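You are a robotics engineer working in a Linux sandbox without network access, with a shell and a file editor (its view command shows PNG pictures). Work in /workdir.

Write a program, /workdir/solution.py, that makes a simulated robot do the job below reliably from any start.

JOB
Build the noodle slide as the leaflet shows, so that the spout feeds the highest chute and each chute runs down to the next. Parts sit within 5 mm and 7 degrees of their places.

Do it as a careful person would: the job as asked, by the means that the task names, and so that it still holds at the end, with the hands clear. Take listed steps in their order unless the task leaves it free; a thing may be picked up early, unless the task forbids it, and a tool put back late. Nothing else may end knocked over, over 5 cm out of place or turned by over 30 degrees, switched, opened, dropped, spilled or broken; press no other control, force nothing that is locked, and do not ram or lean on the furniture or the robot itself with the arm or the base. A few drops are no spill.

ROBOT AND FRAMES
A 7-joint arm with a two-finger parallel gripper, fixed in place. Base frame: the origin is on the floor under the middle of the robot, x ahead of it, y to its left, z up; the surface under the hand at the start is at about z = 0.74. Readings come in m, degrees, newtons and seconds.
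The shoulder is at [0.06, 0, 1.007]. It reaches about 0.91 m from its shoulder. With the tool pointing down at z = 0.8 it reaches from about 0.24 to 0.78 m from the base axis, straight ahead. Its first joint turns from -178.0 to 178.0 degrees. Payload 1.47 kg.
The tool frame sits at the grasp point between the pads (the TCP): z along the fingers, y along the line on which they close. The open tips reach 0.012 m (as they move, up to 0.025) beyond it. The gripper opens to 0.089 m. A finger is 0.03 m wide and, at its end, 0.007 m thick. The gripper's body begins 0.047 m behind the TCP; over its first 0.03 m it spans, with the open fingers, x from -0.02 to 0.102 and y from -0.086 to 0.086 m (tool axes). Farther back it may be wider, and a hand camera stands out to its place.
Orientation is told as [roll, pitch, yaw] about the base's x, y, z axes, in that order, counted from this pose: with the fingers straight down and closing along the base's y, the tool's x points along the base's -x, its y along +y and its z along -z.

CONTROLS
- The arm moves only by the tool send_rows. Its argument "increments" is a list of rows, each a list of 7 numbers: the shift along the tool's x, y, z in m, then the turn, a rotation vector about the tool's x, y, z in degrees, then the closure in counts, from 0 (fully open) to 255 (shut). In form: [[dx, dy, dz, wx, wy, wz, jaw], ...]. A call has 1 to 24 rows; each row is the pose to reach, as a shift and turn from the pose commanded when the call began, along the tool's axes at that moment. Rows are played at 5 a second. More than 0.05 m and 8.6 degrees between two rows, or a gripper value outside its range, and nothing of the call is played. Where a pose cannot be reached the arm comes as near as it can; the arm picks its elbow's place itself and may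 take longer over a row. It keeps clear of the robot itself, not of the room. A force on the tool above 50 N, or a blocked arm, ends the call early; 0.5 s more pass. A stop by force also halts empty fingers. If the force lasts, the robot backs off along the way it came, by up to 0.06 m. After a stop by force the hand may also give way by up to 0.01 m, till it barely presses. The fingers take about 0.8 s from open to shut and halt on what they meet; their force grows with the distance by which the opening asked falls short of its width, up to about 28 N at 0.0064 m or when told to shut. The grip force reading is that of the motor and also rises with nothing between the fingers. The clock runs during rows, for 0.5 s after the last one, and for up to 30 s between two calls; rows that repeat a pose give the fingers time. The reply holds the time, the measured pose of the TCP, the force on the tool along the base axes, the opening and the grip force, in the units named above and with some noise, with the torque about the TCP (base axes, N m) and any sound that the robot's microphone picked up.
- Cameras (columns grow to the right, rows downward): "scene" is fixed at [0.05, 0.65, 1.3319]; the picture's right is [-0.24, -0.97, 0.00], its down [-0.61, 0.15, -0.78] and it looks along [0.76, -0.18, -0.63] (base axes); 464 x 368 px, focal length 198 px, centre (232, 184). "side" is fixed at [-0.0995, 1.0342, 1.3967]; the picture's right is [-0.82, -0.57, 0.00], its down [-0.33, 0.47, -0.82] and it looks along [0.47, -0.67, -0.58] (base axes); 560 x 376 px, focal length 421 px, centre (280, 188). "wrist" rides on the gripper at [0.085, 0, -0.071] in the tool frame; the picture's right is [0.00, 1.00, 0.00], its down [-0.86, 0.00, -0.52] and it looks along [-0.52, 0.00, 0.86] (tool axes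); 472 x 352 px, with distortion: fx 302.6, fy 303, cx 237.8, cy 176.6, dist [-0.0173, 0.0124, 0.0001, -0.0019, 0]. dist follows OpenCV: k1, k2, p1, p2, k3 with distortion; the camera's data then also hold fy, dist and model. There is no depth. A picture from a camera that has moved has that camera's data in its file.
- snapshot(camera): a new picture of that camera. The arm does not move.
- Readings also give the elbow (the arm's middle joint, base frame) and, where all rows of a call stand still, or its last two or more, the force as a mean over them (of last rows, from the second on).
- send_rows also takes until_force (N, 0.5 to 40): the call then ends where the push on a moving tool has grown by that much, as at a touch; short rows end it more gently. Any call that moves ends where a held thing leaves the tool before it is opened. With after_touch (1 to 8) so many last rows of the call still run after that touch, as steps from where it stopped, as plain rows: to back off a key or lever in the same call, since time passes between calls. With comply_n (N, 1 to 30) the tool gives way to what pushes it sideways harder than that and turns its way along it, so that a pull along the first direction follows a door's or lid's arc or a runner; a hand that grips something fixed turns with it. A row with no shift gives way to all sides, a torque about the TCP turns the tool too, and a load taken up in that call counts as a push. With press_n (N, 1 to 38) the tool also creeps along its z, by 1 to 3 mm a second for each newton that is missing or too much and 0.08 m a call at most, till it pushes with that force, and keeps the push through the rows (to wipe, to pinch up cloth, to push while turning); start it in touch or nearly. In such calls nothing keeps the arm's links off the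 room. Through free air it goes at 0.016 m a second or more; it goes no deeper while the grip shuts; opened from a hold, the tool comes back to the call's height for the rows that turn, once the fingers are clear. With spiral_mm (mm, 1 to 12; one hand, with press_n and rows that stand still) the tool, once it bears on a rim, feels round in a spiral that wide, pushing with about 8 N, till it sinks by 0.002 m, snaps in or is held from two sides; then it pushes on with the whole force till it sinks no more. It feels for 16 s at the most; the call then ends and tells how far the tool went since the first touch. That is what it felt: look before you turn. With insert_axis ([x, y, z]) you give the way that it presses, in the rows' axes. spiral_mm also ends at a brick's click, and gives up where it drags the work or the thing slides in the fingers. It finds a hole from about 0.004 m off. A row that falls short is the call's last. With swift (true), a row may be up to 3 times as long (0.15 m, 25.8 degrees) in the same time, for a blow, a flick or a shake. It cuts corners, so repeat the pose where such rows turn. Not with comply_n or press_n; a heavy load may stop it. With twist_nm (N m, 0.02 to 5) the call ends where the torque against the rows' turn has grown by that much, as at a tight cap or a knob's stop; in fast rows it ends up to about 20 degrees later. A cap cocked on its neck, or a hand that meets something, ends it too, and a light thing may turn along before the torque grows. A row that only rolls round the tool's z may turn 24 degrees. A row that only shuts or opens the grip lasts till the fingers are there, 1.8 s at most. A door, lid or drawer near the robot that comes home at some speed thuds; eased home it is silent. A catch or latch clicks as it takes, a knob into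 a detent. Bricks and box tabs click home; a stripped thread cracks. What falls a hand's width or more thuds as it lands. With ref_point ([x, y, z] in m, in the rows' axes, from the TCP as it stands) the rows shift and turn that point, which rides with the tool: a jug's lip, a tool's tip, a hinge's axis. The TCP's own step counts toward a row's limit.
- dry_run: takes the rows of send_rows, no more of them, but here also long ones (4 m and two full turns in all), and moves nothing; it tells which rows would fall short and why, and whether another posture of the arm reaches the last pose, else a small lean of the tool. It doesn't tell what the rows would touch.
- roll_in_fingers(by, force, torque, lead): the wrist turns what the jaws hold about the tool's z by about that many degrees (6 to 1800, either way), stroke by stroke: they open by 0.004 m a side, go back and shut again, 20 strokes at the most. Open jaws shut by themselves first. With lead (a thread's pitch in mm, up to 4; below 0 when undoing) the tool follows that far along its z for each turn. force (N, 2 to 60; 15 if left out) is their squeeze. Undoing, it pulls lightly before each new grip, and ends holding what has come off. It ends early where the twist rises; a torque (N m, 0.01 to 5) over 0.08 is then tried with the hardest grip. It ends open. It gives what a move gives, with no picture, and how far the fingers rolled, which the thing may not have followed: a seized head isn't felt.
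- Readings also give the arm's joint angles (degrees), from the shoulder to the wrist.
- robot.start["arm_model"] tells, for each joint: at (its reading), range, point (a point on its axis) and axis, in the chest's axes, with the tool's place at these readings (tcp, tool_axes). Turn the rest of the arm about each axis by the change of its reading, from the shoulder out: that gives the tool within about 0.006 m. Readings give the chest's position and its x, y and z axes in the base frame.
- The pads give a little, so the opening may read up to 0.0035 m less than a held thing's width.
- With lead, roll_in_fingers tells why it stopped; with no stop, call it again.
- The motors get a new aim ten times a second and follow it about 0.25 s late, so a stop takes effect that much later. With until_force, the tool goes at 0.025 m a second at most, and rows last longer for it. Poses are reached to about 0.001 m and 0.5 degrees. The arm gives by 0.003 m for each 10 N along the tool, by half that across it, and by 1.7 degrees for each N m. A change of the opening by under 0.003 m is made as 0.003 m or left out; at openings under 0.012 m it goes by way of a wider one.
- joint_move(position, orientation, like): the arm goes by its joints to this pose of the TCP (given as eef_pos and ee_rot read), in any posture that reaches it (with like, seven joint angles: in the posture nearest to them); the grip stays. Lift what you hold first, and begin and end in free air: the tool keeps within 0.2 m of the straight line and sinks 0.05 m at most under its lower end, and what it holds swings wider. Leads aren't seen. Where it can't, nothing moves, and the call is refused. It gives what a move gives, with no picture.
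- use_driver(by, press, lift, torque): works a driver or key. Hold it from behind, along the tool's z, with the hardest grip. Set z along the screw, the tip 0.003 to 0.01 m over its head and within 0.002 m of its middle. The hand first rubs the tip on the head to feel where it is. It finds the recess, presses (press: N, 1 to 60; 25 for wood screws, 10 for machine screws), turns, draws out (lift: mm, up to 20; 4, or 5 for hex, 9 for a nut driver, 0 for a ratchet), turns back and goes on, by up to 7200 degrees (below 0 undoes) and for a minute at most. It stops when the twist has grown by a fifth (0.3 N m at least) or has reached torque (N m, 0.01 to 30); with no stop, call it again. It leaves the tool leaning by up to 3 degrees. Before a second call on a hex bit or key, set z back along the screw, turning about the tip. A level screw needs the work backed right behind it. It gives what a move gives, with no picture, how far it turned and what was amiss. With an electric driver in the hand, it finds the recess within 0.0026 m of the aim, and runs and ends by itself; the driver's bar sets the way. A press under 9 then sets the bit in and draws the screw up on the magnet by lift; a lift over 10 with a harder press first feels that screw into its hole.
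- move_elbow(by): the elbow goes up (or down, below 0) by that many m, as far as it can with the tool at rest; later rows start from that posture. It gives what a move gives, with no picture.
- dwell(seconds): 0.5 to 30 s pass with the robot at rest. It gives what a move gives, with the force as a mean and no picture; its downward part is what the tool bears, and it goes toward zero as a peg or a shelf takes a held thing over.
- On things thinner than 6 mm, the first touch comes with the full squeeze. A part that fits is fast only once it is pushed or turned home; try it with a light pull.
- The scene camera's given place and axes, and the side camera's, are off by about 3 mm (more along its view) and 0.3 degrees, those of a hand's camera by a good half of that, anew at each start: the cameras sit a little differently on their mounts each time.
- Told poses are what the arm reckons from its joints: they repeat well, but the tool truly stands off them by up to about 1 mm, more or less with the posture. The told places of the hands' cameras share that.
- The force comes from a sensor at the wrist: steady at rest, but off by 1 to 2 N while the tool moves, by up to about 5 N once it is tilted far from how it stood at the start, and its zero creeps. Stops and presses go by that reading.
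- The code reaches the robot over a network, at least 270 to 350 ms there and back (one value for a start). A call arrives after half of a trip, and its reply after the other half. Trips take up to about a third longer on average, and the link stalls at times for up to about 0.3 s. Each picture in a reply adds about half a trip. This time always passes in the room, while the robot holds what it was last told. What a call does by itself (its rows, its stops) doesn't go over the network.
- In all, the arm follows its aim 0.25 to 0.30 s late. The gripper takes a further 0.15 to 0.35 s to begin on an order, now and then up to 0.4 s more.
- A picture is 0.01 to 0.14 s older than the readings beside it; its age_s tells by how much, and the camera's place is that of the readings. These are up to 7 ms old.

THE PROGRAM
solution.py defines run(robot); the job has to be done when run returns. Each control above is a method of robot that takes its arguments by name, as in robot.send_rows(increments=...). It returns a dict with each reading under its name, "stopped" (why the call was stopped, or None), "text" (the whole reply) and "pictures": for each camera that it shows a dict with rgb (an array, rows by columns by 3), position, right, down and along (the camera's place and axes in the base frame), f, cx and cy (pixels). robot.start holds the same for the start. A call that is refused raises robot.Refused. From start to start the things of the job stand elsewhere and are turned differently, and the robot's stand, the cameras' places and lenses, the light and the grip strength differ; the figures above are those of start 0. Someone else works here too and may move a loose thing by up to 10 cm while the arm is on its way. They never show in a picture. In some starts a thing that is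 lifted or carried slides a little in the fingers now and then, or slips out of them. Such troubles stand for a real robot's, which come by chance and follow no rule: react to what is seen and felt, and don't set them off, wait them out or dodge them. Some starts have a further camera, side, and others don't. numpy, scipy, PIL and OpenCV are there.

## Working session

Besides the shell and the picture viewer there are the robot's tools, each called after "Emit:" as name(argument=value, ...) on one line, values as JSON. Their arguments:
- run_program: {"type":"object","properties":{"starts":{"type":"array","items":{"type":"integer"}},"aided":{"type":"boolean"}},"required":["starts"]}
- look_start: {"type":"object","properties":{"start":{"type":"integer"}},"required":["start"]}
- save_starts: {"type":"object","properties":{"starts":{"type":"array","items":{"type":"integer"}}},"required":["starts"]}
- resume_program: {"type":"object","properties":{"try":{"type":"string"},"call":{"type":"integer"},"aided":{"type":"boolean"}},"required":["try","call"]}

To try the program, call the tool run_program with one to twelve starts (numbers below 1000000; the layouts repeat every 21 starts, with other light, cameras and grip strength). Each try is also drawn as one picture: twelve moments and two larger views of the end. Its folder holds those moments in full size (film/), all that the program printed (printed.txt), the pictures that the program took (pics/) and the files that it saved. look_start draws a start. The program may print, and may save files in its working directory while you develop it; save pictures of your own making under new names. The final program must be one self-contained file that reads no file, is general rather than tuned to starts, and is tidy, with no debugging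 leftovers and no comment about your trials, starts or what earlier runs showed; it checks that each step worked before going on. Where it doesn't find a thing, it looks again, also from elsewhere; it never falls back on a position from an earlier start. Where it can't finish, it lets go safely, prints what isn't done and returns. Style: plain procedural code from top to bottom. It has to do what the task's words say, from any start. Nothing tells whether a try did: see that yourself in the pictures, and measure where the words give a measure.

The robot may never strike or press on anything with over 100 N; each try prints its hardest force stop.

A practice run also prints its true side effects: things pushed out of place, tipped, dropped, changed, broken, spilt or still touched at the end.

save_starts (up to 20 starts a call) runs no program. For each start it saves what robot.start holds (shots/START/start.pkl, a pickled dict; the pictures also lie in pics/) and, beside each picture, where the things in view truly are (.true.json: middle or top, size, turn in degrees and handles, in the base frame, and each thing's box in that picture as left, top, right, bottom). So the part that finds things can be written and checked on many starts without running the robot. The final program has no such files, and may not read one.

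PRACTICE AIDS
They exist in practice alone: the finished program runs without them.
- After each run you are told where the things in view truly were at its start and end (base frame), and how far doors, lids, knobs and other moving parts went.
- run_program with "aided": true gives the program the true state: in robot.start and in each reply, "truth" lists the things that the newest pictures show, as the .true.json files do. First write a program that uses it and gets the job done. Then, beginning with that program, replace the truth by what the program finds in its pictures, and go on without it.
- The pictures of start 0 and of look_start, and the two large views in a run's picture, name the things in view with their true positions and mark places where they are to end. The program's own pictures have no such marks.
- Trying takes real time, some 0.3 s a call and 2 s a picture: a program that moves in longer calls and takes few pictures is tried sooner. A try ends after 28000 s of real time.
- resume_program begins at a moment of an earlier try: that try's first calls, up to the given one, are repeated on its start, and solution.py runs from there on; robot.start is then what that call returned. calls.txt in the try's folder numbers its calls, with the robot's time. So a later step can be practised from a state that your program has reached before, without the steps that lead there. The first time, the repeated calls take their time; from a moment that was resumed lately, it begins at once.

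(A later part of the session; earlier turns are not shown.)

```bash
cd /workdir; cat src/d_see.py src/e_find.py
```

```text
# ---------------------------------------------------------------- pictures and fitting shapes to them

def camera_frame(picture):
    T = np.eye(4)
    u, _, v = np.linalg.svd(np.c_[picture['right'], picture['down'], picture['along']])
    T[:3, :3], T[:3, 3] = u @ v, picture['position']
    return T


def make_view(picture, hand, width):
    """The picture without distortion, with the camera's frame and the depth at which each pixel meets a finger."""
    K = np.array([[picture['f'], 0, picture['cx']], [0, picture.get('fy', picture['f']), picture['cy']], [0, 0, 1]])
    size = picture['rgb'].shape[1::-1]
    maps = cv2.initUndistortRectifyMap(K, np.array(picture.get('dist', [0] * 5), float), None, K, size, cv2.CV_32FC1)
    rgb = cv2.remap(np.ascontiguousarray(picture['rgb']), *maps, cv2.INTER_CUBIC, borderMode=cv2.BORDER_REPLICATE)
    depth = finger_depth(K, size, width)
    return SimpleNamespace(told=hand @ S.mount, K=K, size=size, rgb=rgb, depth=depth, fingers=depth < 1,
                           image=cv2.GaussianBlur(rgb.astype(np.float32), (0, 0), 0.7))


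def finger_depth(K, size, width):
    camera, depth = S.mount @ S.trim, np.ones(size[::-1], np.float32)
    rays = np.dstack([*np.meshgrid(*map(np.arange, size)), depth]) @ (camera[:3, :3] @ inverse(K)).T
    for low, high in hand_boxes(width)[:8]:
        a, b = (low - 0.0005 - camera[:3, 3]) / rays, (high + 0.0005 - camera[:3, 3]) / rays
        enter, leave = np.minimum(a, b).max(2), np.maximum(a, b).min(2)
        depth = np.where((enter < leave) & (enter > 0), np.minimum(depth, enter), depth)
    return ndimage.minimum_filter(depth, 5).astype(np.float32)


def to_camera(view):
    return inverse(view.told @ S.trim)


def pixels(view, points):
    return points[..., :2] / np.maximum(points[..., 2:], 0.01) * np.diag(view.K)[:2] + view.K[:2, 2]


def in_picture(view, points, border=4):
    """Which points (camera frame) are inside the picture and not behind a finger."""
    spots = pixels(view, points)
    inside = ((spots > border) & (spots < np.array(view.size) - 1 - border)).all(-1) & (points[..., 2] > 0.02)
    at = np.where(inside[..., None], spots, 0).round().astype(int)
    return inside & (~view.fingers[at[..., 1], at[..., 0]] | (points[..., 2] < view.depth[at[..., 1], at[..., 0]] + 0.002))


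def covered(points, triangles):
    """Which points (camera frame) lie behind one of the triangles."""
    triangles = triangles[np.linalg.det(triangles) < -1e-12]
    if not len(triangles) or not len(points):
        return np.zeros(len(points), bool)
    shares = inverse(triangles.transpose(0, 2, 1)).astype(np.float32) @ points.T.astype(np.float32)
    return ((shares.min(1) >= 0) & (shares.sum(1) > 1 + 0.0006 / np.linalg.norm(points, axis=1))).any(0)


def visible_edges(kind, T, view, others=()):
    """Numbers of the shape's edge points that show in the view; others are (kind, frame) that may hide them."""
    model, camera = S.shapes[kind], to_camera(view)
    M = camera @ T
    facing = ((inverse(M)[:3, 3] - model.edge)[:, None] * model.normals).sum(2) > 0
    shown = np.flatnonzero((facing[:, 0] != facing[:, 1]) | (model.crease & facing.all(1)))
    points = apply(M, model.edge[shown])
    keep = in_picture(view, points)
    for other, at in [(kind, T), *others]:
        if not keep.any():
            break
        outline = pixels(view, apply(camera @ at, S.shapes[other].skin[::10]))
        spots = pixels(view, points)
        near = keep & ((spots > outline.min(0) - 15) & (spots < outline.max(0) + 15)).all(1)
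        if near.any():
            keep[near] = ~covered(points[near], apply(camera @ at, S.shapes[other].triangles))
    return shown[keep]


def edge_peaks(kind, T, view, shown, reach):
    """Looks across each edge point: its place, the normal, and for each step along that an edge's offset and weight."""
    model, M = S.shapes[kind], to_camera(view) @ T
    spots = pixels(view, apply(M, model.edge[shown]))
    along = unit(1e4 * (pixels(view, apply(M, model.edge[shown] + 1e-4 * model.along[shown])) - spots))
    across, steps = along[:, ::-1] * [1, -1], np.arange(-reach - 0.75, reach + 0.76, 0.25)
    strip = np.zeros((len(shown), len(steps), 3))
    for k in (-1.5, 0, 1.5) if len(shown) else ():
        at = ((spots + k * along)[:, None] + steps[:, None] * across[:, None]).astype(np.float32)
        strip += cv2.remap(view.image, at, None, cv2.INTER_CUBIC, borderMode=cv2.BORDER_REPLICATE) / 3
    slope = np.linalg.norm(strip[:, 4:] - strip[:, :-4], axis=2)
    a, b, c = slope[:, :-2], slope[:, 1:-1], slope[:, 2:]
    offsets = steps[3:-3] + 0.25 * np.clip(0.5 * (a - c) / np.minimum(a - 2 * b + c, -1e-6), -1, 1)
    return spots, across, offsets, ((b >= a) & (b > c)) * (0.7 * b ** 2 / (b ** 2 + 36) + 0.3 * b / (b + 25))


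def edge_matches(kind, T, view, shown, reach):
    """For each edge point the nearest clear edge in the picture: its place, the normal and a weight."""
    spots, across, offsets, weights = edge_peaks(kind, T, view, shown, reach)
    best = np.arange(len(shown)), (weights * np.exp(-0.5 * (offsets / (1.5 * reach)) ** 2)).argmax(1)
    return spots + offsets[best][:, None] * across, across, weights[best]


def nudge(x):
    T = np.eye(4)
    T[:3, :3], T[:3, 3] = Rotation.from_rotvec(x[3:]).as_matrix(), x[:3]
    return T


def slopes(misses, x):
    miss = misses(x)
    return miss, np.array([(misses(x + 1e-5 * e) - miss) / 1e-5 for e in np.eye(len(x))]).T


def robust_step(misses, weights, x, spread, scale):
    """One robust least-squares step on x, which is drawn toward zero by its spread."""
    miss, J = slopes(misses, x)
    J, step = J * spread, np.zeros(len(x))
    for _ in range(6):
        w = weights / (1 + ((miss + J @ step) / scale) ** 2)
        step = -np.linalg.solve(J.T @ (J * w[:, None]) + 4 * np.eye(len(x)), J.T @ (w * miss) + 4 * x / spread)
    return x + step * spread


def best_step(misses, peaks, x, spread):
    """Tries a shrinking swarm of steps on x; returns the one that lays most edge points on peaks."""
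    rng = np.random.default_rng(0)
    rows = rng.permutation(len(peaks))[:300]
    J, peaks = slopes(misses, x)[1][rows].astype(np.float32), np.pad(peaks[rows], [(0, 0), (12, 12)])
    shape = np.linalg.cholesky(inverse(J.T @ J / max(1, len(rows)) / (peaks.shape[1] / 14) ** 2 + np.diag(spread ** -2.0)))
    swarm, offsets = np.zeros((1, 6)), np.arange(-12, 13) / 4
    for size, blur in ((1, 1.6), (0.4, 1.1), (0.2, 0.8), (0.1, 0.7), (0.05, 0.7)):
        swarm = np.vstack([swarm, swarm[rng.integers(len(swarm), size=600)] + size * rng.normal(size=(600, 6)) @ shape.T])
        merit = ndimage.grey_dilation(np.log(peaks + 1e-3), structure=-0.5 * (offsets[None] / blur) ** 2)
        at = np.clip(4 * swarm.astype(np.float32) @ J.T + peaks.shape[1] / 2, 0, peaks.shape[1] - 1).astype(int)
        score = np.exp(merit)[np.arange(len(rows)), at].sum(1) - 0.004 * len(rows) * (((x + swarm) / spread) ** 2).sum(1)
        swarm = swarm[np.argsort(-score)[:20]]
    return x + swarm[0]


def fit(kind, T, views, spread, others=(), axes=None, reaches=None):
    """Moves the shape onto the pictures' edges. spread: how freely it shifts (m) and turns (rad) in the frame axes."""
    axes = frame(*T[:3, 3]) if axes is None else axes
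    local, x, spread = inverse(axes) @ T, np.zeros(6), np.array(spread) + 1e-7
    edge, cameras = S.shapes[kind].edge, [to_camera(view) for view in views]
    wide = int(np.clip(3.2 / np.linalg.norm(views[0].told[:3, 3] - apply(T, edge).mean(0)), 6, 18))
    for reach in reaches or (wide, max(4, wide // 3), 2, 1.5):
        shown = [visible_edges(kind, T, view, others) for view in views]
        found = [(edge_peaks if reach > 3 else edge_matches)(kind, T, view, k, reach) for view, k in zip(views, shown)]

        def misses(x):
            at = axes @ nudge(x) @ local
            return np.concatenate([((pixels(view, apply(camera @ at, edge[k])) - spots) * across).sum(1)
                                   for view, camera, k, (spots, across, *_) in zip(views, cameras, shown, found)])

        weights = np.concatenate([each[-1] for each in found])
        if len(weights):
            x = best_step(misses, weights, x, spread) if reach > 3 else robust_step(misses, weights, x, spread, 0.35 * reach)
        T = axes @ nudge(x) @ local
    return T


def edge_score(kind, T, views, others=(), detail=False, blur=0.8):
    """The share of the shape's visible edges that the pictures confirm, and how many points that rests on."""
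    marks = []
    for view in views:
        shown = visible_edges(kind, T, view, others)
        shown = shown[S.shapes[kind].detail[shown]] if detail else shown
        spots, _, offsets, weights = edge_peaks(kind, T, view, shown, round(2.5 * blur))
        glare = S.shapes[kind].light[shown] & (view.image[tuple(spots.round().astype(int).T[::-1])].min(1) > 243)
        marks += list(np.maximum((weights * np.exp(-0.5 * (offsets / blur) ** 2)).max(1), 0.4 * glare))
    return sum(marks) / max(1, len(marks)), len(marks)


def flattened(view, image, plane, size, cell, border):
    """The picture laid onto a plane, as a grid of this size and cell that is centred on the plane's origin."""
    grid = np.array([[cell, 0, -cell * (size[0] - 1) / 2], [0, cell, -cell * (size[1] - 1) / 2], [0, 0, 0], [0, 0, 1]])
    return cv2.warpPerspective(image, view.K @ (to_camera(view) @ plane)[:3] @ grid, size,
                               flags=cv2.INTER_LINEAR | cv2.WARP_INVERSE_MAP, borderMode=border)


def spot_basin(view):
    """The frame at which the empty basin's pattern fits this view best, and how well."""
    x, y = np.meshgrid(np.arange(-37, 38) * 4.0, np.arange(-28, 29) * 4.0)
    pattern = np.where((abs(x) > 139) | (abs(y) > 103), 0.6, 0.0)
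    pattern[abs(np.hypot(x - RING[0], y - RING[1]) - 29) < 3] = 1
    pattern[abs(np.maximum(abs(x - PUMP_FRAME[0]), abs(y - PUMP_FRAME[1])) - 24.5) < 3] = 1
    for px, py in PEGS.values():
        pattern[np.hypot(x - px, y - py) < 19] = 1
    pattern = cv2.GaussianBlur(pattern.astype(np.float32), (0, 0), 1.2)
    bright = cv2.GaussianBlur(view.image[..., 0], (0, 0), 2)
    eye, along = view.told[:3, 3], view.told[:3, 2]
    middle = eye + along * (TABLE + 0.018 - eye[2]) / along[2]
    best = (-1, None)
    for yaw in range(0, 360, 4):
        plane = frame(*middle, yaw=yaw)
        match = cv2.matchTemplate(flattened(view, bright, plane, (235, 217), 0.004, cv2.BORDER_REPLICATE), pattern, cv2.TM_CCOEFF_NORMED)
        _, score, _, (i, j) = cv2.minMaxLoc(match)
        if score > best[0]:
            best = (score, plane @ frame((i - 80) * 0.004, (j - 80) * 0.004, -0.018))
    return best


# ---------------------------------------------------------------- finding things by colour

HUES = [(GREEN, -0.3, -1.1), (GREEN, -0.18, -0.7), (GREEN, -0.05, -0.9), (PALE, 0, -0.22), (PALE, 0, -0.42),
        (BLUE, -0.3, 0.18), (BLUE, -0.7, 0.35), (WHITE, 0.01, -0.04), (WHITE, 0.06, -0.12), (DARK, -0.15, -0.1),
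        (WOOD, 0.11, -0.27), (WOOD, 0.17, -0.45), (WOOD, 0.2, -0.75)]


def chroma(rgb):
    logs = np.log(np.maximum(rgb, 1))
    return logs[..., ::2] - logs[..., 1:2]


def calibrate(basin, views):
    """Finds the camera's true seat on the hand and its colour cast from views of the empty basin; returns the basin's frame."""
    spread = np.array([0.01, 0.01, 0.0003, 1e-7, 1e-7, 0.05] + [0.004] * 3 + [0.008] * 3)
    x, edge, T = np.zeros(12), S.shapes['basin'].edge, basin
    x[6:] = *S.trim[:3, 3], *Rotation.from_matrix(S.trim[:3, :3]).as_rotvec()
    for reach in (4, 3, 2, 1.5, 1.5):
        shown = [visible_edges('basin', T, view, [('basin wall', T)]) for view in views]
        found = [edge_matches('basin', T, view, k, reach) for view, k in zip(views, shown)]

        def misses(x):
            return np.concatenate([((pixels(view, apply(inverse(view.told @ nudge(x[6:])) @ basin @ nudge(x[:6]), edge[k])) - spots) * across).sum(1)
                                   for view, k, (spots, across, _) in zip(views, shown, found)])

        x = robust_step(misses, np.concatenate([w for _, _, w in found]), x, spread, 0.35 * reach)
        T, S.trim = basin @ nudge(x[:6]), nudge(x[6:])
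    if any(count > 200 and score < 0.3 for score, count in (edge_score('basin', T, [view], [('basin wall', T)], blur=1.2) for view in views)):
        raise Trouble('the basin has moved')
    discs = np.vstack([circle(14, PEG_FOOT) + (*place, 0) for place in PEGS.values()]) / 1000
    samples = []
    for view in views:
        points = apply(to_camera(view) @ T, discs)
        at = pixels(view, points[in_picture(view, points)]).round().astype(int)
        samples += list(chroma(view.image[at[:, 1], at[:, 0]]))
    S.cast = np.array([1, 0.7]) * (np.median(samples, 0) - (0, -0.3))
    return T


def colour_labels(view):
    """The colour class of each pixel."""
    hues = np.array(HUES)
    distance = (((chroma(view.image) - S.cast)[..., None, :] - hues[:, 1:]) ** 2 * (1, 0.25)).sum(-1)
    labels = hues[distance.argmin(-1), 0].astype(np.uint8)
    light = view.image.max(2)
    around = cv2.medianBlur(light.astype(np.uint8), 61)
    labels[np.isin(labels, (WHITE, PALE)) & (light < np.minimum(0.5 * around + 20, 120))] = DARK
    warm = labels == WOOD
    gy, gx = np.gradient(np.log(light + 15)) * cv2.erode(warm.astype(np.uint8), np.ones((3, 3), np.uint8))
    xx, xy, yy = (cv2.GaussianBlur(product, (0, 0), 3) for product in (gx * gx, gx * gy, gy * gy))
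    labels[warm & ((xx + yy) / 2 - np.hypot((xx - yy) / 2, xy) > 0.026 ** 2)] = WICKER
    return labels


CELL, GRID, TABLE_FRONT = 0.004, (281, 201), -0.25
RESTS = {'short post': [(90, 0)], 'medium post': [(90, 0)], 'tall post': [(90, 0)], 'riser': [(92, 0)], 'pump': [(90, 0)],
         'strainer': [(89, 0), (180, 0)], 'spout': [(180, 0), (15, 90), (15, -90)], 'chute': [(173, 0), (0, 80), (0, -80)]}


def colour_shares(views):
    """For each colour and each cell over the table round the basin, the share of the views that show that colour there."""
    shares = np.zeros((43, GRID[1], GRID[0], 6), np.float32)
    for view in views:
        marks = (colour_labels(view)[..., None] == np.arange(6)).astype(np.float32)
        marks[..., 5] = 1
        marks[view.fingers] = 0
        for k, layer in enumerate(shares):
            layer += flattened(view, marks, S.area @ frame(z=k * CELL), GRID, CELL, cv2.BORDER_CONSTANT)
    return np.ascontiguousarray(np.moveaxis(shares[..., :5] / np.maximum(shares[..., 5:] + 0.3, 2.3), 3, 0))


def resting(kind, pitch, roll):
    """The frame of a part that rests on the origin, turned over by these angles."""
    T = frame(pitch=pitch, roll=roll)
    points = apply(T, S.shapes[kind].skin)
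    return shifted(T, -np.r_[points.mean(0)[:2], points[:, 2].min()]) if pitch or roll else T


def probes(kind, rest):
    """Points on a resting part that show from above and points just beside it, with their colours and weights."""
    model, rng = S.shapes[kind], np.random.default_rng(0)
    skin, beside = apply(rest, model.skin), apply(rest, model.skin + 0.009 * model.outward)
    shown, clear = 0, 0
    for yaw in (0, 90, 180, 270):
        camera = inverse(frame(yaw=yaw, pitch=25) @ frame(z=0.5, pitch=180))
        triangles = apply(camera @ rest, model.triangles)
        shown = shown + ~covered(apply(camera, skin), triangles)
        clear = clear + ~covered(2 * apply(camera, beside), triangles) * (beside[:, 2] > 0)
    on, off = (rng.choice(len(skin), 150, p=odds / odds.sum()) for odds in (shown, clear ** 2))
    return np.vstack([skin[on], beside[off]]), model.paint[np.r_[on, on]], np.repeat([1 / 150, -1 / 150], 150)


def guesses(kind, shares, rests):
    """Likely frames of a part by the colour shares, with their scores, the best first."""
    pad = 32
    padded, found = np.pad(shares, [(0, 0), (0, 3), (pad, pad), (pad, pad)]), []
    for pitch, roll in rests:
        rest = resting(kind, pitch, roll)
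        points, colours, weights = probes(kind, rest)
        round_part = kind not in ('chute', 'spout', 'pump') and pitch % 180 == 0
        yaws = [0] if round_part else range(0, 90 if (kind, pitch) == ('pump', 0) else 360, 10)
        scores = np.zeros((len(yaws), GRID[1], GRID[0]), np.float32)
        for score, yaw in zip(scores, yaws):
            cells = (apply(frame(yaw=yaw), points) / CELL).round().astype(int) + (pad, pad, 0)
            for (i, j, k), colour, weight in zip(cells, colours, weights):
                cv2.scaleAdd(padded[colour, k, j:j + GRID[1], i:i + GRID[0]], weight, score, score)
        peaks = (scores == ndimage.maximum_filter(scores, (9, 13, 13), mode='wrap')) & (scores > 0.05)
        found += [(scores[n, j, i], S.area @ frame((i - GRID[0] // 2) * CELL, (j - GRID[1] // 2) * CELL, 0, yaws[n]) @ rest)
                  for n, j, i in np.argwhere(peaks)]
    return sorted(found, key=lambda guess: -guess[0])


ON_TABLE = [0.006, 0.006, 0.0025, 0, 0, 0.15]
SNUG = [0.0015, 0.0015, 0.001, 0.012, 0.012, 0.04]
PROPPED = [0.006, 0.006, 0.0025, 0.02, 0.02, 0.15]
LOOSE = [0.006, 0.006, 0.005, 0.08, 0.08, 0.12]
FINE, SURE = (5, 2, 1.5), 0.42


def confidence(kind, T, views, others, by_detail=False):
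    """How well the pictures confirm a thing's edges; by_detail gives its telling detail half of the say."""
    whole, detail = edge_score(kind, T, views, others)[0], edge_score(kind, T, views, others, True)
    return (whole + detail[0]) / 2 if (by_detail or kind == 'chute') and detail[1] > 8 else whole


def look_alikes(kind, T, views, others):
    """Frames that a fit could take for T: turned about the part's axis or, for a chute, shifted along its trough."""
    if kind in PEGS or kind == 'riser':
        return [T @ frame(yaw=yaw) for yaw in (-30, -15, 15, 30, 45)]
    scans = {'spout': [T @ frame(yaw=yaw) for yaw in range(0, 360, 6)],
             'chute': [T @ frame(x, 0, -0.123 * x) for x in np.arange(-0.06, 0.06, 0.002) if abs(x) > 0.005]}
    return heapq.nlargest(1, scans.get(kind, []), lambda at: edge_score(kind, at, views[:2], others, True, 2)[0])


def settle(kind, T, views, others, spread):
    """Fits a guessed part to the views, and its look-alikes too; returns the best frame and its confidence."""
    views = showing(kind, T, views)[:5]
    if not views:
        return T, 0
    found = [fit(kind, T, views, spread, others)]
    found += [fit(kind, at, views, spread, others, reaches=FINE) for at in look_alikes(kind, found[0], views, others)]
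    if kind == 'chute':
        found.append(fit(kind, fit(kind, T @ frame(yaw=180), views, spread, others), views, spread, others))
    scores = [confidence(kind, at, views, others, True) + 0.02 * (at is found[0]) for at in found]
    T = fit(kind, found[np.argmax(scores)], views, spread, others, reaches=FINE)
    return T, confidence(kind, T, views, others)


def skin_of(things):
    return np.vstack([np.zeros((0, 3))] + [apply(T, S.shapes[kind].skin) for kind, T in things])


def overlaps(kind, T, things):
    """Whether a part in this frame would take the place of one of the things."""
    near = [thing for thing in things if np.linalg.norm(thing[1][:3, 3] - T[:3, 3]) < 0.25]
    return bool(near) and (cKDTree(skin_of(near)).query(apply(T, S.shapes[kind].skin[::5]))[0] < 0.008).mean() > 0.3


def upright(T):
    """Whether a part with this frame stands on the table."""
    return abs(T[2, 3] - TABLE) < 0.005 and tilt_of(T) < 4


def in_basin(T):
    return (abs((inverse(S.basin) @ T)[:2, 3]) < (0.135, 0.1)).all()


def locate(kinds, views, known, toppled, seeds):
    """Finds parts of these kinds in the views, apart from the known ones; seeds are (kind, frame) worth a try."""
    shares, options = colour_shares(views), []
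    for kind in dict.fromkeys(kinds):
        fresh = (guess for guess in guesses(kind, shares, [(0, 0)] + RESTS[kind] * toppled) if not overlaps(kind, guess[1], known))
        starts = [(0.4, T) for other, T in seeds if other == kind] + list(islice(fresh, 4 * kinds.count(kind) + 6 * toppled))
        for colour, T in starts:
            T = shifted(T, [0, 0, BASIN_FLOOR / 1000 * in_basin(T)]) if T[2, 3] < TABLE + 0.005 or tilt_of(T) > 1 else T
            T, edges = settle(kind, T, views, known, ON_TABLE if upright(T) else LOOSE)
            edges -= 0.08 * sum(other == kind and np.linalg.norm((at - T)[:3, 3]) < 0.02 for other, at in S.mirages)
            if edges > max(SURE, 0.56 - 0.5 * colour) and apply(T, S.shapes[kind].skin)[:, 2].min() > TABLE - 0.006:
                options.append((edges + 0.5 * colour + 0.05 * (tilt_of(T) < 4), kind, T))
    found, wanted = [], list(kinds)
    for score, kind, T in sorted(options, key=lambda option: -option[0]):
        if kind in wanted and not overlaps(kind, T, known + found):
            found.append((kind, T))
            wanted.remove(kind)
    return found


def map_clutter(views, things):
    """Points that wrap whatever else stands on the table: the space through which no view sees bare wood."""
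    size, cell, heights = (121, 91), 0.01, np.arange(0.01, 0.28, 0.01)
    clear = np.zeros((len(heights), size[1], size[0]), bool)
    for view in views:
        labels = colour_labels(view)
        bare = np.isin(labels, (WOOD, WICKER)) | ((labels == PALE) & (view.image[..., 0] > 240))
        bare = cv2.morphologyEx(bare.astype(np.uint8), cv2.MORPH_OPEN, np.ones((5, 5), np.uint8))
        _, patches, stats, _ = cv2.connectedComponentsWithStats(bare)
        bare[stats[patches, cv2.CC_STAT_AREA] < 600] = 0
        for kind, T in things:
            corners = apply(to_camera(view) @ T, S.shapes[kind].skin[::3])
            if corners[:, 2].min() > 0.03:
                outline = cv2.convexHull(pixels(view, corners).round().astype(np.int32))
                cv2.polylines(cv2.fillConvexPoly(bare, outline, 1), [outline], True, 1, 9)
        bare = cv2.erode(bare * ~view.fingers, np.ones((3, 3), np.uint8)).astype(np.float32)
        clear |= np.array([flattened(view, bare, S.area @ frame(z=z), size, cell, cv2.BORDER_CONSTANT) > 0.9 for z in heights])
    y, x = np.mgrid[:size[1], :size[0]]
    ground = apply(S.area, np.stack([x - size[0] // 2, y - size[1] // 2, 0 * x], -1) * cell)
    over_table = (y > size[1] // 2 + TABLE_FRONT / cell) & (np.linalg.norm(ground[..., :2], axis=-1) > 0.24)
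    taken = ndimage.binary_dilation(~clear[0] & over_table, np.ones((1, 3)))
    depth = (y - np.maximum.accumulate(np.where(taken, 0, y), 0)) * cell
    tops = (~clear * heights[:, None, None] * (heights[:, None, None] <= np.maximum(0.085, 1.45 * depth + 0.01))).max(0)
    solid = heights[:, None, None] <= ndimage.maximum_filter(tops * taken, 3) * taken
    k, j, i = np.nonzero(solid & ~ndimage.binary_erosion(np.pad(solid, [(1, 0), (0, 0), (0, 0)], 'edge'))[1:])
    return ground[j, i] + heights[k, None] * [0, 0, 1]
```

```bash
cd /workdir; cat src/f_plan.py src/g_look.py
```

```text
# ---------------------------------------------------------------- planning grips

APPROACH, LIFT, HOVER, RETREAT, RELEASE = 0.07, 0.018, 0.024, 0.05, 0.007
GRIP_DEPTHS = {'pump': (24, (16, 10, 4, -2)), 'strainer': (33, (15, 9, 3)), 'spout': (17, (10, 5, 0))}


def grip_ways(kind):
    """(frame at the middle of the grip, how far the fingertips pass it in mm, cost, whether it may seat the part)."""
    pitches, square = (0, -10, 10, -20, 20, -30, 30, -40, 40, -50, 50, -65, 65), (0, 90, 180, 270)
    if kind == 'chute':
        rim = frame(z=0.042, pitch=7)
        ways = [(rim @ frame(x / 1000, roll=roll) @ frame(yaw=yaw, pitch=pitch), depth + 20 * abs(np.sin(np.radians(roll))),
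                 abs(x) / 40 + (pitch / 25) ** 2 + min(abs(roll), 50) / 10 + (14 - depth) / 6, abs(roll) <= 15)
                for x in (0, -20, 20, -40, 40, -58, 58) for yaw in (0, 180) for pitch in pitches
                for roll in (0, -15, 15, -30, 30, -45, 45, -90, 90, 180) for depth in (14, 6)]
        return ways + [(rim @ frame(-0.0727, yaw=yaw, pitch=pitch), -2, 6, False) for yaw in (90, 270) for pitch in pitches[7:11]]
    height, depths = GRIP_DEPTHS.get(kind) or (SHOULDERS[kind] - 15, (16, 8, 1, -3))
    yaws = square if kind == 'pump' else np.arange(11.25, 360, 22.5)
    ways = [(frame(z=height / 1000, yaw=yaw, pitch=pitch), depth, (pitch / 25) ** 2 + (depths[0] - depth) / 6, True)
            for yaw in yaws if kind != 'spout' or abs(np.cos(np.radians(yaw))) > 0.8 for pitch in pitches for depth in depths]
    if kind in ('pump', 'riser'):
        ways += [(frame(z=(SHOULDERS[kind] + 7) / 1000, yaw=yaw, pitch=pitch), depth, (pitch / 25) ** 2 + (26 - depth) / 5, True)
                 for yaw in square for pitch in pitches[:9] for depth in (5, 2.5, 0, -2)]
    return ways


def grips(kind):
    """The ways in which the fingers get a fair hold of a part, each with the tool's frame in the part's and the width."""
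    model, found = S.shapes[kind], []
    for middle, depth, cost, seats in grip_ways(kind):
        x, y, z = apply(inverse(middle @ DOWN), np.vstack([model.skin, model.edge[model.crease]])).T
        tip = depth / 1000
        inner, outer = (y[(abs(x) < 0.015) & (z < tip + more) & (z > tip - 0.047)] for more in (-0.004, 0.001))
        if len(inner) > 8 and np.ptp(outer) < np.ptp(inner) + 0.0015:
            at = middle @ DOWN @ frame(0, (outer.max() + outer.min()) / 2, tip - tip_depth(np.ptp(outer)))
            if box_gap(at, hand_boxes(np.ptp(outer) + 0.004)[4:], model.skin) > 0.003:
                found.append(SimpleNamespace(at=at, width=np.ptp(outer), cost=cost, seats=seats))
    return found


def opening(grip):
    return grip.width + (0.022 if grip.seats else 0.012)


def things(without=None):
    """(kind, frame) of the basin and of the parts whose places are known."""
    basin = [] if S.basin is None else [('basin', S.basin), ('basin wall', S.basin)]
    return basin + [(part.kind, part.T) for part in S.parts if part is not without and part is not S.held and part.T is not None]


def world(without=None):
    return cKDTree(np.vstack([S.clutter, skin_of(things(without))]))


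def reach(tools, lift, back):
    """Postures for tool frames, for them lifted and for them drawn back, and the cost of each set."""
    q, cost = np.zeros((3, len(tools), 7)), np.full(len(tools), np.inf)
    fine = (tools[:, 2, 2] < -0.3) & (tools[:, 2, 3] > TABLE)
    q[0, fine], cost[fine] = postures(tools[fine])
    for k, goals in ((1, shifted(tools, [0, 0, lift])), (2, tools @ frame(z=-back))):
        fine = np.isfinite(cost)
        q[k, fine], ok = solve(goals[fine], q[0, fine], 12)
        cost[fine] += np.where(ok, 0, np.inf)
    return q, cost


def crowding(q, width, cloud, least=0.003):
    """The cost of how near the hand comes to things in these three postures and between them."""
    gap = 0.04
    for found in clearances(np.array([q[0], q[1], q[2], (q[0] + q[2]) / 2]), width, cloud):
        gap = min(gap, found)
        if gap < least:
            return np.inf
    return 6 * max(0, 1 - gap / 0.018) ** 2


def transfers(part, T, goals, seating):
    """Plans to take a part from frame T to one of the goals in one grip, the best first."""
    cloud = world(part)
    options = [grip for grip in S.grips[part.kind] if (grip.seats or not seating) and lowest(T @ grip.at, hand_boxes(opening(grip))) > TABLE]
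    if not options:
        return
    at = np.array([grip.at for grip in options])
    q_pick, cost = reach(T @ at, LIFT, APPROACH)
    pairs = [(i, goal) for i in np.flatnonzero(np.isfinite(cost)) for goal in goals]
    q_put, total = reach(np.array([goal @ at[i] for i, goal in pairs]).reshape(-1, 4, 4), HOVER, RETREAT)
    total += [cost[i] + options[i].cost + abs(q_pick[0, i, 6] - q[6]) / 200 for (i, _), q in zip(pairs, q_put[0])]
    queue, at_pick = sorted((total[k], False, k) for k in np.flatnonzero(np.isfinite(total))), {}
    while queue:
        price, checked, k = heapq.heappop(queue)
        i, goal = pairs[k]
        if checked:
            yield SimpleNamespace(grip=options[i], goal=goal, q_pick=q_pick[:, i], price=price, seating=seating)
            continue
        if i not in at_pick:
            at_pick[i] = crowding(q_pick[:, i], opening(options[i]), cloud)
        if at_pick[i] < np.inf and (at_put := crowding(q_put[:, k], options[i].width + RELEASE, cloud)) < np.inf:
            heapq.heappush(queue, (price + at_pick[i] + at_put, True, k))


def free_spots(part, near):
    """Roomy places on the table within easy reach, the best first, as frames."""
    x, y = np.mgrid[-0.4:0.41:0.02, TABLE_FRONT + 0.05:0.2:0.02]
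    spots = apply(S.area, np.c_[x.ravel(), y.ravel(), np.zeros(x.size)])
    room = cKDTree(world(part).data[:, :2]).query(spots[:, :2])[0]
    room = np.minimum(room, y.ravel() - TABLE_FRONT + 0.02)
    cost = (25 * np.maximum(0, 0.11 - room) + 8 * np.maximum(0, abs(np.linalg.norm(spots[:, :2] - S.shoulder[:2], axis=1) - 0.5) - 0.08)
            + 2 * np.linalg.norm(spots[:, :2] - near[:2], axis=1) + np.where(room > 0.04, 0, np.inf))
    while np.isfinite(cost.min()):
        spot = spots[cost.argmin()]
        cost[np.linalg.norm(spots - spot, axis=1) < 0.09] = np.inf
        yield frame(*spot[:2], TABLE)


def rests_at(part, spot, rests):
    """Frames in which a part can rest at this spot, clear of other things."""
    cloud, skin = world(part), S.shapes[part.kind].skin[::4]
    frames = [spot @ frame(yaw=yaw) @ resting(part.kind, *rest) for rest in rests for yaw in range(0, 360, 30)]
    return [T for T in frames if cloud.query(apply(T, skin), distance_upper_bound=0.03)[0].min() > 0.018]


def doubt(part, T):
    """Forgets where a part is, and trusts later sightings at T less."""
    S.mirages.append((part.kind, T))
    part.T = None


def plan_move(part, step):
    """A grip that seats the part at once, or else one that brings it to a better place or posture on the table."""
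    places = S.basin @ step.places
    plan = next(transfers(part, part.T, places, True), None)
    if plan:
        return plan
    for spot in islice(free_spots(part, part.T[:3, 3]), 4):
        tried = []
        for plan in islice(transfers(part, part.T, rests_at(part, spot, [(0, 0)]), False), 60):
            if not any(plan.goal is goal for goal in tried):
                tried.append(plan.goal)
                if next(transfers(part, plan.goal, places, True), None):
                    return plan
    for spot in islice(free_spots(part, part.T[:3, 3]), 4):
        plan = next(transfers(part, part.T, rests_at(part, spot, [rest for rest in RESTS[part.kind] if rest[0] < 135]), False), None)
        if plan:
            return plan
    doubt(part, part.T)
    raise Trouble(f'no way to take the {part.kind}')


def steps():
    """The leaflet's steps: name, kind of part, its place in the basin's frame, and the turns that fit as well."""
    square, posts = (0, 90, 180, 270), list(PEGS)
    plan = [('strainer', 'strainer', (*RING, BASIN_FLOOR), range(0, 360, 90)), ('pump', 'pump', (*PUMP_FRAME, BASIN_FLOOR), square)]
    plan += [(post, post, (*PEGS[post], PEG_FOOT), square) for post in posts]
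    plan += [('chute on the ' + post, 'chute', (*PEGS[post], PEG_FOOT + SHOULDERS[post]), [yaw]) for post, yaw in zip(posts, (180, -90, 0))]
    plan += [('riser', 'riser', (*PUMP_FRAME, BASIN_FLOOR + SHOULDERS['pump']), square),
             ('spout', 'spout', (*PUMP_FRAME, BASIN_FLOOR + SHOULDERS['pump'] + SHOULDERS['riser']), [0])]
    return [SimpleNamespace(name=name, kind=kind, places=np.array([frame(*np.divide(place, 1000), yaw) for yaw in yaws]))
            for name, kind, place, yaws in plan]
# ---------------------------------------------------------------- looking round

EYE = np.array([[0, 0, 1, 0], [1, 0, 0, 0], [0, 1, 0, 0], [0, 0, 0, 1.0]])
SURVEY = [(0, -0.1), (-0.3, -0.12), (-0.3, 0.12), (0, 0.1), (0.3, 0.12), (0.3, -0.12)]


def snap():
    take_reading(S.robot.dwell(seconds=0.5), S.aim)
    return make_view(S.robot.snapshot(camera='wrist')['pictures']['wrist'], tool(), S.reading['grip_width'])


def look_at(target, distance, views):
    """Adds a view of the target to the views, from another side than those that show it already."""
    cameras = np.array([frame(*target, yaw, pitch) @ frame(-distance * share) @ EYE
                        for yaw in range(0, 360, 20) for pitch in (54, 66, 78, 90, 102, 114) for share in (0.9, 1.1)])
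    tools = cameras @ inverse(S.mount)
    q, cost = postures(tools)
    cost += abs(q - joints()).sum(1) / 500 + 1.5 * (1 + cameras[:, 2, 2]) + np.maximum(0, -25 - q[:, 1]) / 5
    for view in views:
        if in_picture(view, apply(to_camera(view), target), 30):
            apart = np.linalg.norm(cameras[:, :3, 2] - unit(target - view.told[:3, 3]), axis=1)
            cost += 3 * np.exp(-(apart / 0.35) ** 2) + 0.7 * np.exp(-(angle_between(cameras, view.told) / 60) ** 2)
    cloud = world()
    order = np.argsort(cost)[:np.isfinite(cost).sum()]
    roomy = (k for k, gap in zip(order, clearances(q[order], FULL_OPEN, cloud)) if gap > 0.025)
    if len(order) and any(travel(tools[k], q[k], cloud) for k in islice(roomy, 5)):
        set_jaw(FULL_OPEN)
        views.append(snap())


def showing(kind, T, views):
    """The views that show most of a thing, the nearest first."""
    points = apply(T, S.shapes[kind].skin[::20])
    views = [view for view in views if in_picture(view, apply(to_camera(view), points)).mean() > 0.5]
    return sorted(views, key=lambda view: np.linalg.norm(view.told[:3, 3] - T[:3, 3]))


def fit_basin(T, views):
    """The basin's frame near T, if the views confirm it."""
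    views = showing('basin', T, views)[:4] or views[-1:]
    others = [('basin wall', T)] + [(part.kind, T @ part.place) for part in S.parts if part.place is not None]
    others += [(S.held.kind, tool() @ S.held.in_hand)] if S.held else []
    found = fit('basin', T, views, [0.004, 0.004, 0.001, 0, 0, 0.02], others)
    score, count = edge_score('basin', found, views, others)
    log('basin score %.2f %d' % (score, count), ((found - T)[:3, 3] * 1e3).round(1), round(yaw_of(found) - yaw_of(T), 1))
    if count < 60:
        return S.basin
    return frame(*found[:2, 3], T[2, 3], yaw_of(found)) if score > 0.38 else None


def set_basin(T):
    S.basin = T
    for part in S.parts:
        if part.place is not None:
            part.T = T @ part.place


def find_basin(targets):
    """Looks at one target after the other till the basin shows."""
    views = []
    for target in targets:
        count = len(views)
        look_at(target, 0.5, views)
        if len(views) > count:
            score, T = spot_basin(views[-1])
            T = fit_basin(T, views[-1:]) if score > 0.35 else None
            if T is not None:
                return set_basin(T)
    raise Trouble('the basin is not in sight')


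def free_places(kind):
    """The steps' places (basin frame) that are open to a part of this kind."""
    taken = [part.place[:3, 3] for part in S.parts if part.place is not None]
    return [step.places for step in S.steps if step.kind == kind and not any(np.allclose(step.places[0, :3, 3], at) for at in taken)]


def note(part, T, score, views):
    """Notes a part that was fitted at T as seated, if the views agree with that as well, or else as loose or lost."""
    part.T, part.place = None, None
    for places in free_places(part.kind):
        seats = S.basin @ places
        k = angle_between(seats, T).argmin()
        near = showing(part.kind, seats[k], views)[:5]
        if near and np.linalg.norm((seats[k] - T)[:3, 3]) < 0.016:
            snug = confidence(part.kind, fit(part.kind, seats[k], near, SNUG, things(), reaches=FINE), near, things())
            log('snug %.2f' % snug)
            if snug > max(SURE - 0.04, score - 0.08):
                part.T, part.place = seats[k], places[k]
    if part.T is None and score > SURE:
        part.T = frame(*T[:2, 3], TABLE, yaw_of(T)) if upright(T) else T
    log('note', part.kind, '%.2f' % score, 'lost' if part.T is None else 'loose' if part.place is None else 'seated', part=part, T=T)


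def refit(part, views, spread=None):
    """Fits a part anew where it is taken to be."""
    spread = spread or (ON_TABLE if upright(part.T) else LOOSE)
    note(part, *settle(part.kind, part.T, views, things(part), spread), views)


def carries(part):
    """Whether another part is seated on this one."""
    return part.place is not None and any(other.place is not None and np.allclose(other.place[:2, 3], part.place[:2, 3])
                                          and other.place[2, 3] > part.place[2, 3] for other in S.parts)


def check_parts(views):
    """Fits the known parts anew where the views show them, and forgets those that are no longer there."""
    for part in sorted((part for part in S.parts if part.T is not None), key=lambda part: -part.T[2, 3]):
        if not carries(part) and len(showing(part.kind, part.T, views)) > 1:
            refit(part, views)


def search_parts(views, toppled):
    """Looks in the views for the parts whose places are unknown; returns whether all are known now."""
    lost = [part for part in S.parts if part.T is None]
    kinds = [part.kind for part in lost]
    if lost:
        seeds = [(kind, S.basin @ places[0] @ frame(z=z)) for kind in set(kinds) for places in free_places(kind) for z in (0, 0.012) if toppled]
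        for kind, T in locate(kinds, views, things()[2:], toppled, seeds):
            part = next(part for part in lost if part.kind == kind and part.T is None)
            note(part, T, confidence(kind, T, showing(kind, T, views)[:5], things()), views)
    return all(part.T is not None for part in S.parts)


def survey(views, rounds):
    """Adds views of the whole work area."""
    for x, y in (SURVEY + SURVEY[::-1])[:6 * rounds]:
        look_at(apply(S.area, np.array([x, y, 0.03])), 0.5, views)


def first_look():
    """Finds the basin, the camera's true seat, the parts and whatever else stands about."""
    S.floor, S.basin = TABLE + 0.28, None
    S.parts = [SimpleNamespace(kind=step.kind, T=None, place=None) for step in S.steps]
    find_basin([np.r_[S.shoulder[:2] + radius * np.array([np.cos(turn), np.sin(turn)]), TABLE]
                for radius in (0.56, 0.7, 0.4) for turn in np.radians([40, 5, -35, -70, 75])])
    S.area, views = frame(*S.basin[:2, 3], TABLE, yaw_of(S.basin)), []
    survey(views, 2)
    T = fit_basin(S.basin, views)
    if T is None:
        raise Trouble('the basin has moved')
    set_basin(calibrate(T, views))
    if not search_parts(views, False):
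        survey(views, 1)
        search_parts(views, False) or search_parts(views, True)
    S.clutter = map_clutter(views, things()[1:])
    S.floor = TABLE + 0.05
    for _ in range(4):
        look_at(S.basin[:3, 3], 0.27, views)
    set_basin(calibrate(S.basin, views + views[-4:]))
    S.floor, S.surveyed = TABLE, True
    log('survey', views=views)


def rise():
    """Takes the empty hand up, over the height of anything loose."""
    hand = tool()
    if hand[2, 3] < TABLE + 0.26:
        line(hand @ frame(z=-0.03))
        q = raised(joints(), [TABLE + 0.27])[0]
        if q is not None and path_clear([joints(), q], S.reading['grip_width'], world(), None, 0.008):
            joint_move(forward(q)[0][0], q)


def take_stock(near):
    """Looks again, first round the place of a trouble and then everywhere, till all things are accounted for."""
    rise()
    S.floor, views = TABLE + 0.17, []
    try:
        for target in [near] * 3 + [S.basin[:3, 3]] * 2:
            look_at(np.r_[target[:2], TABLE + 0.05], 0.42, views)
        T = fit_basin(S.basin, views)
        if T is None:
            find_basin([S.basin[:3, 3]] * 4)
        else:
            set_basin(T)
        for attempt in range(3):
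            check_parts(views)
            if search_parts(views, True):
                break
            survey(views, 1)
    finally:
        S.floor = TABLE
        log('stock', views=views)
```

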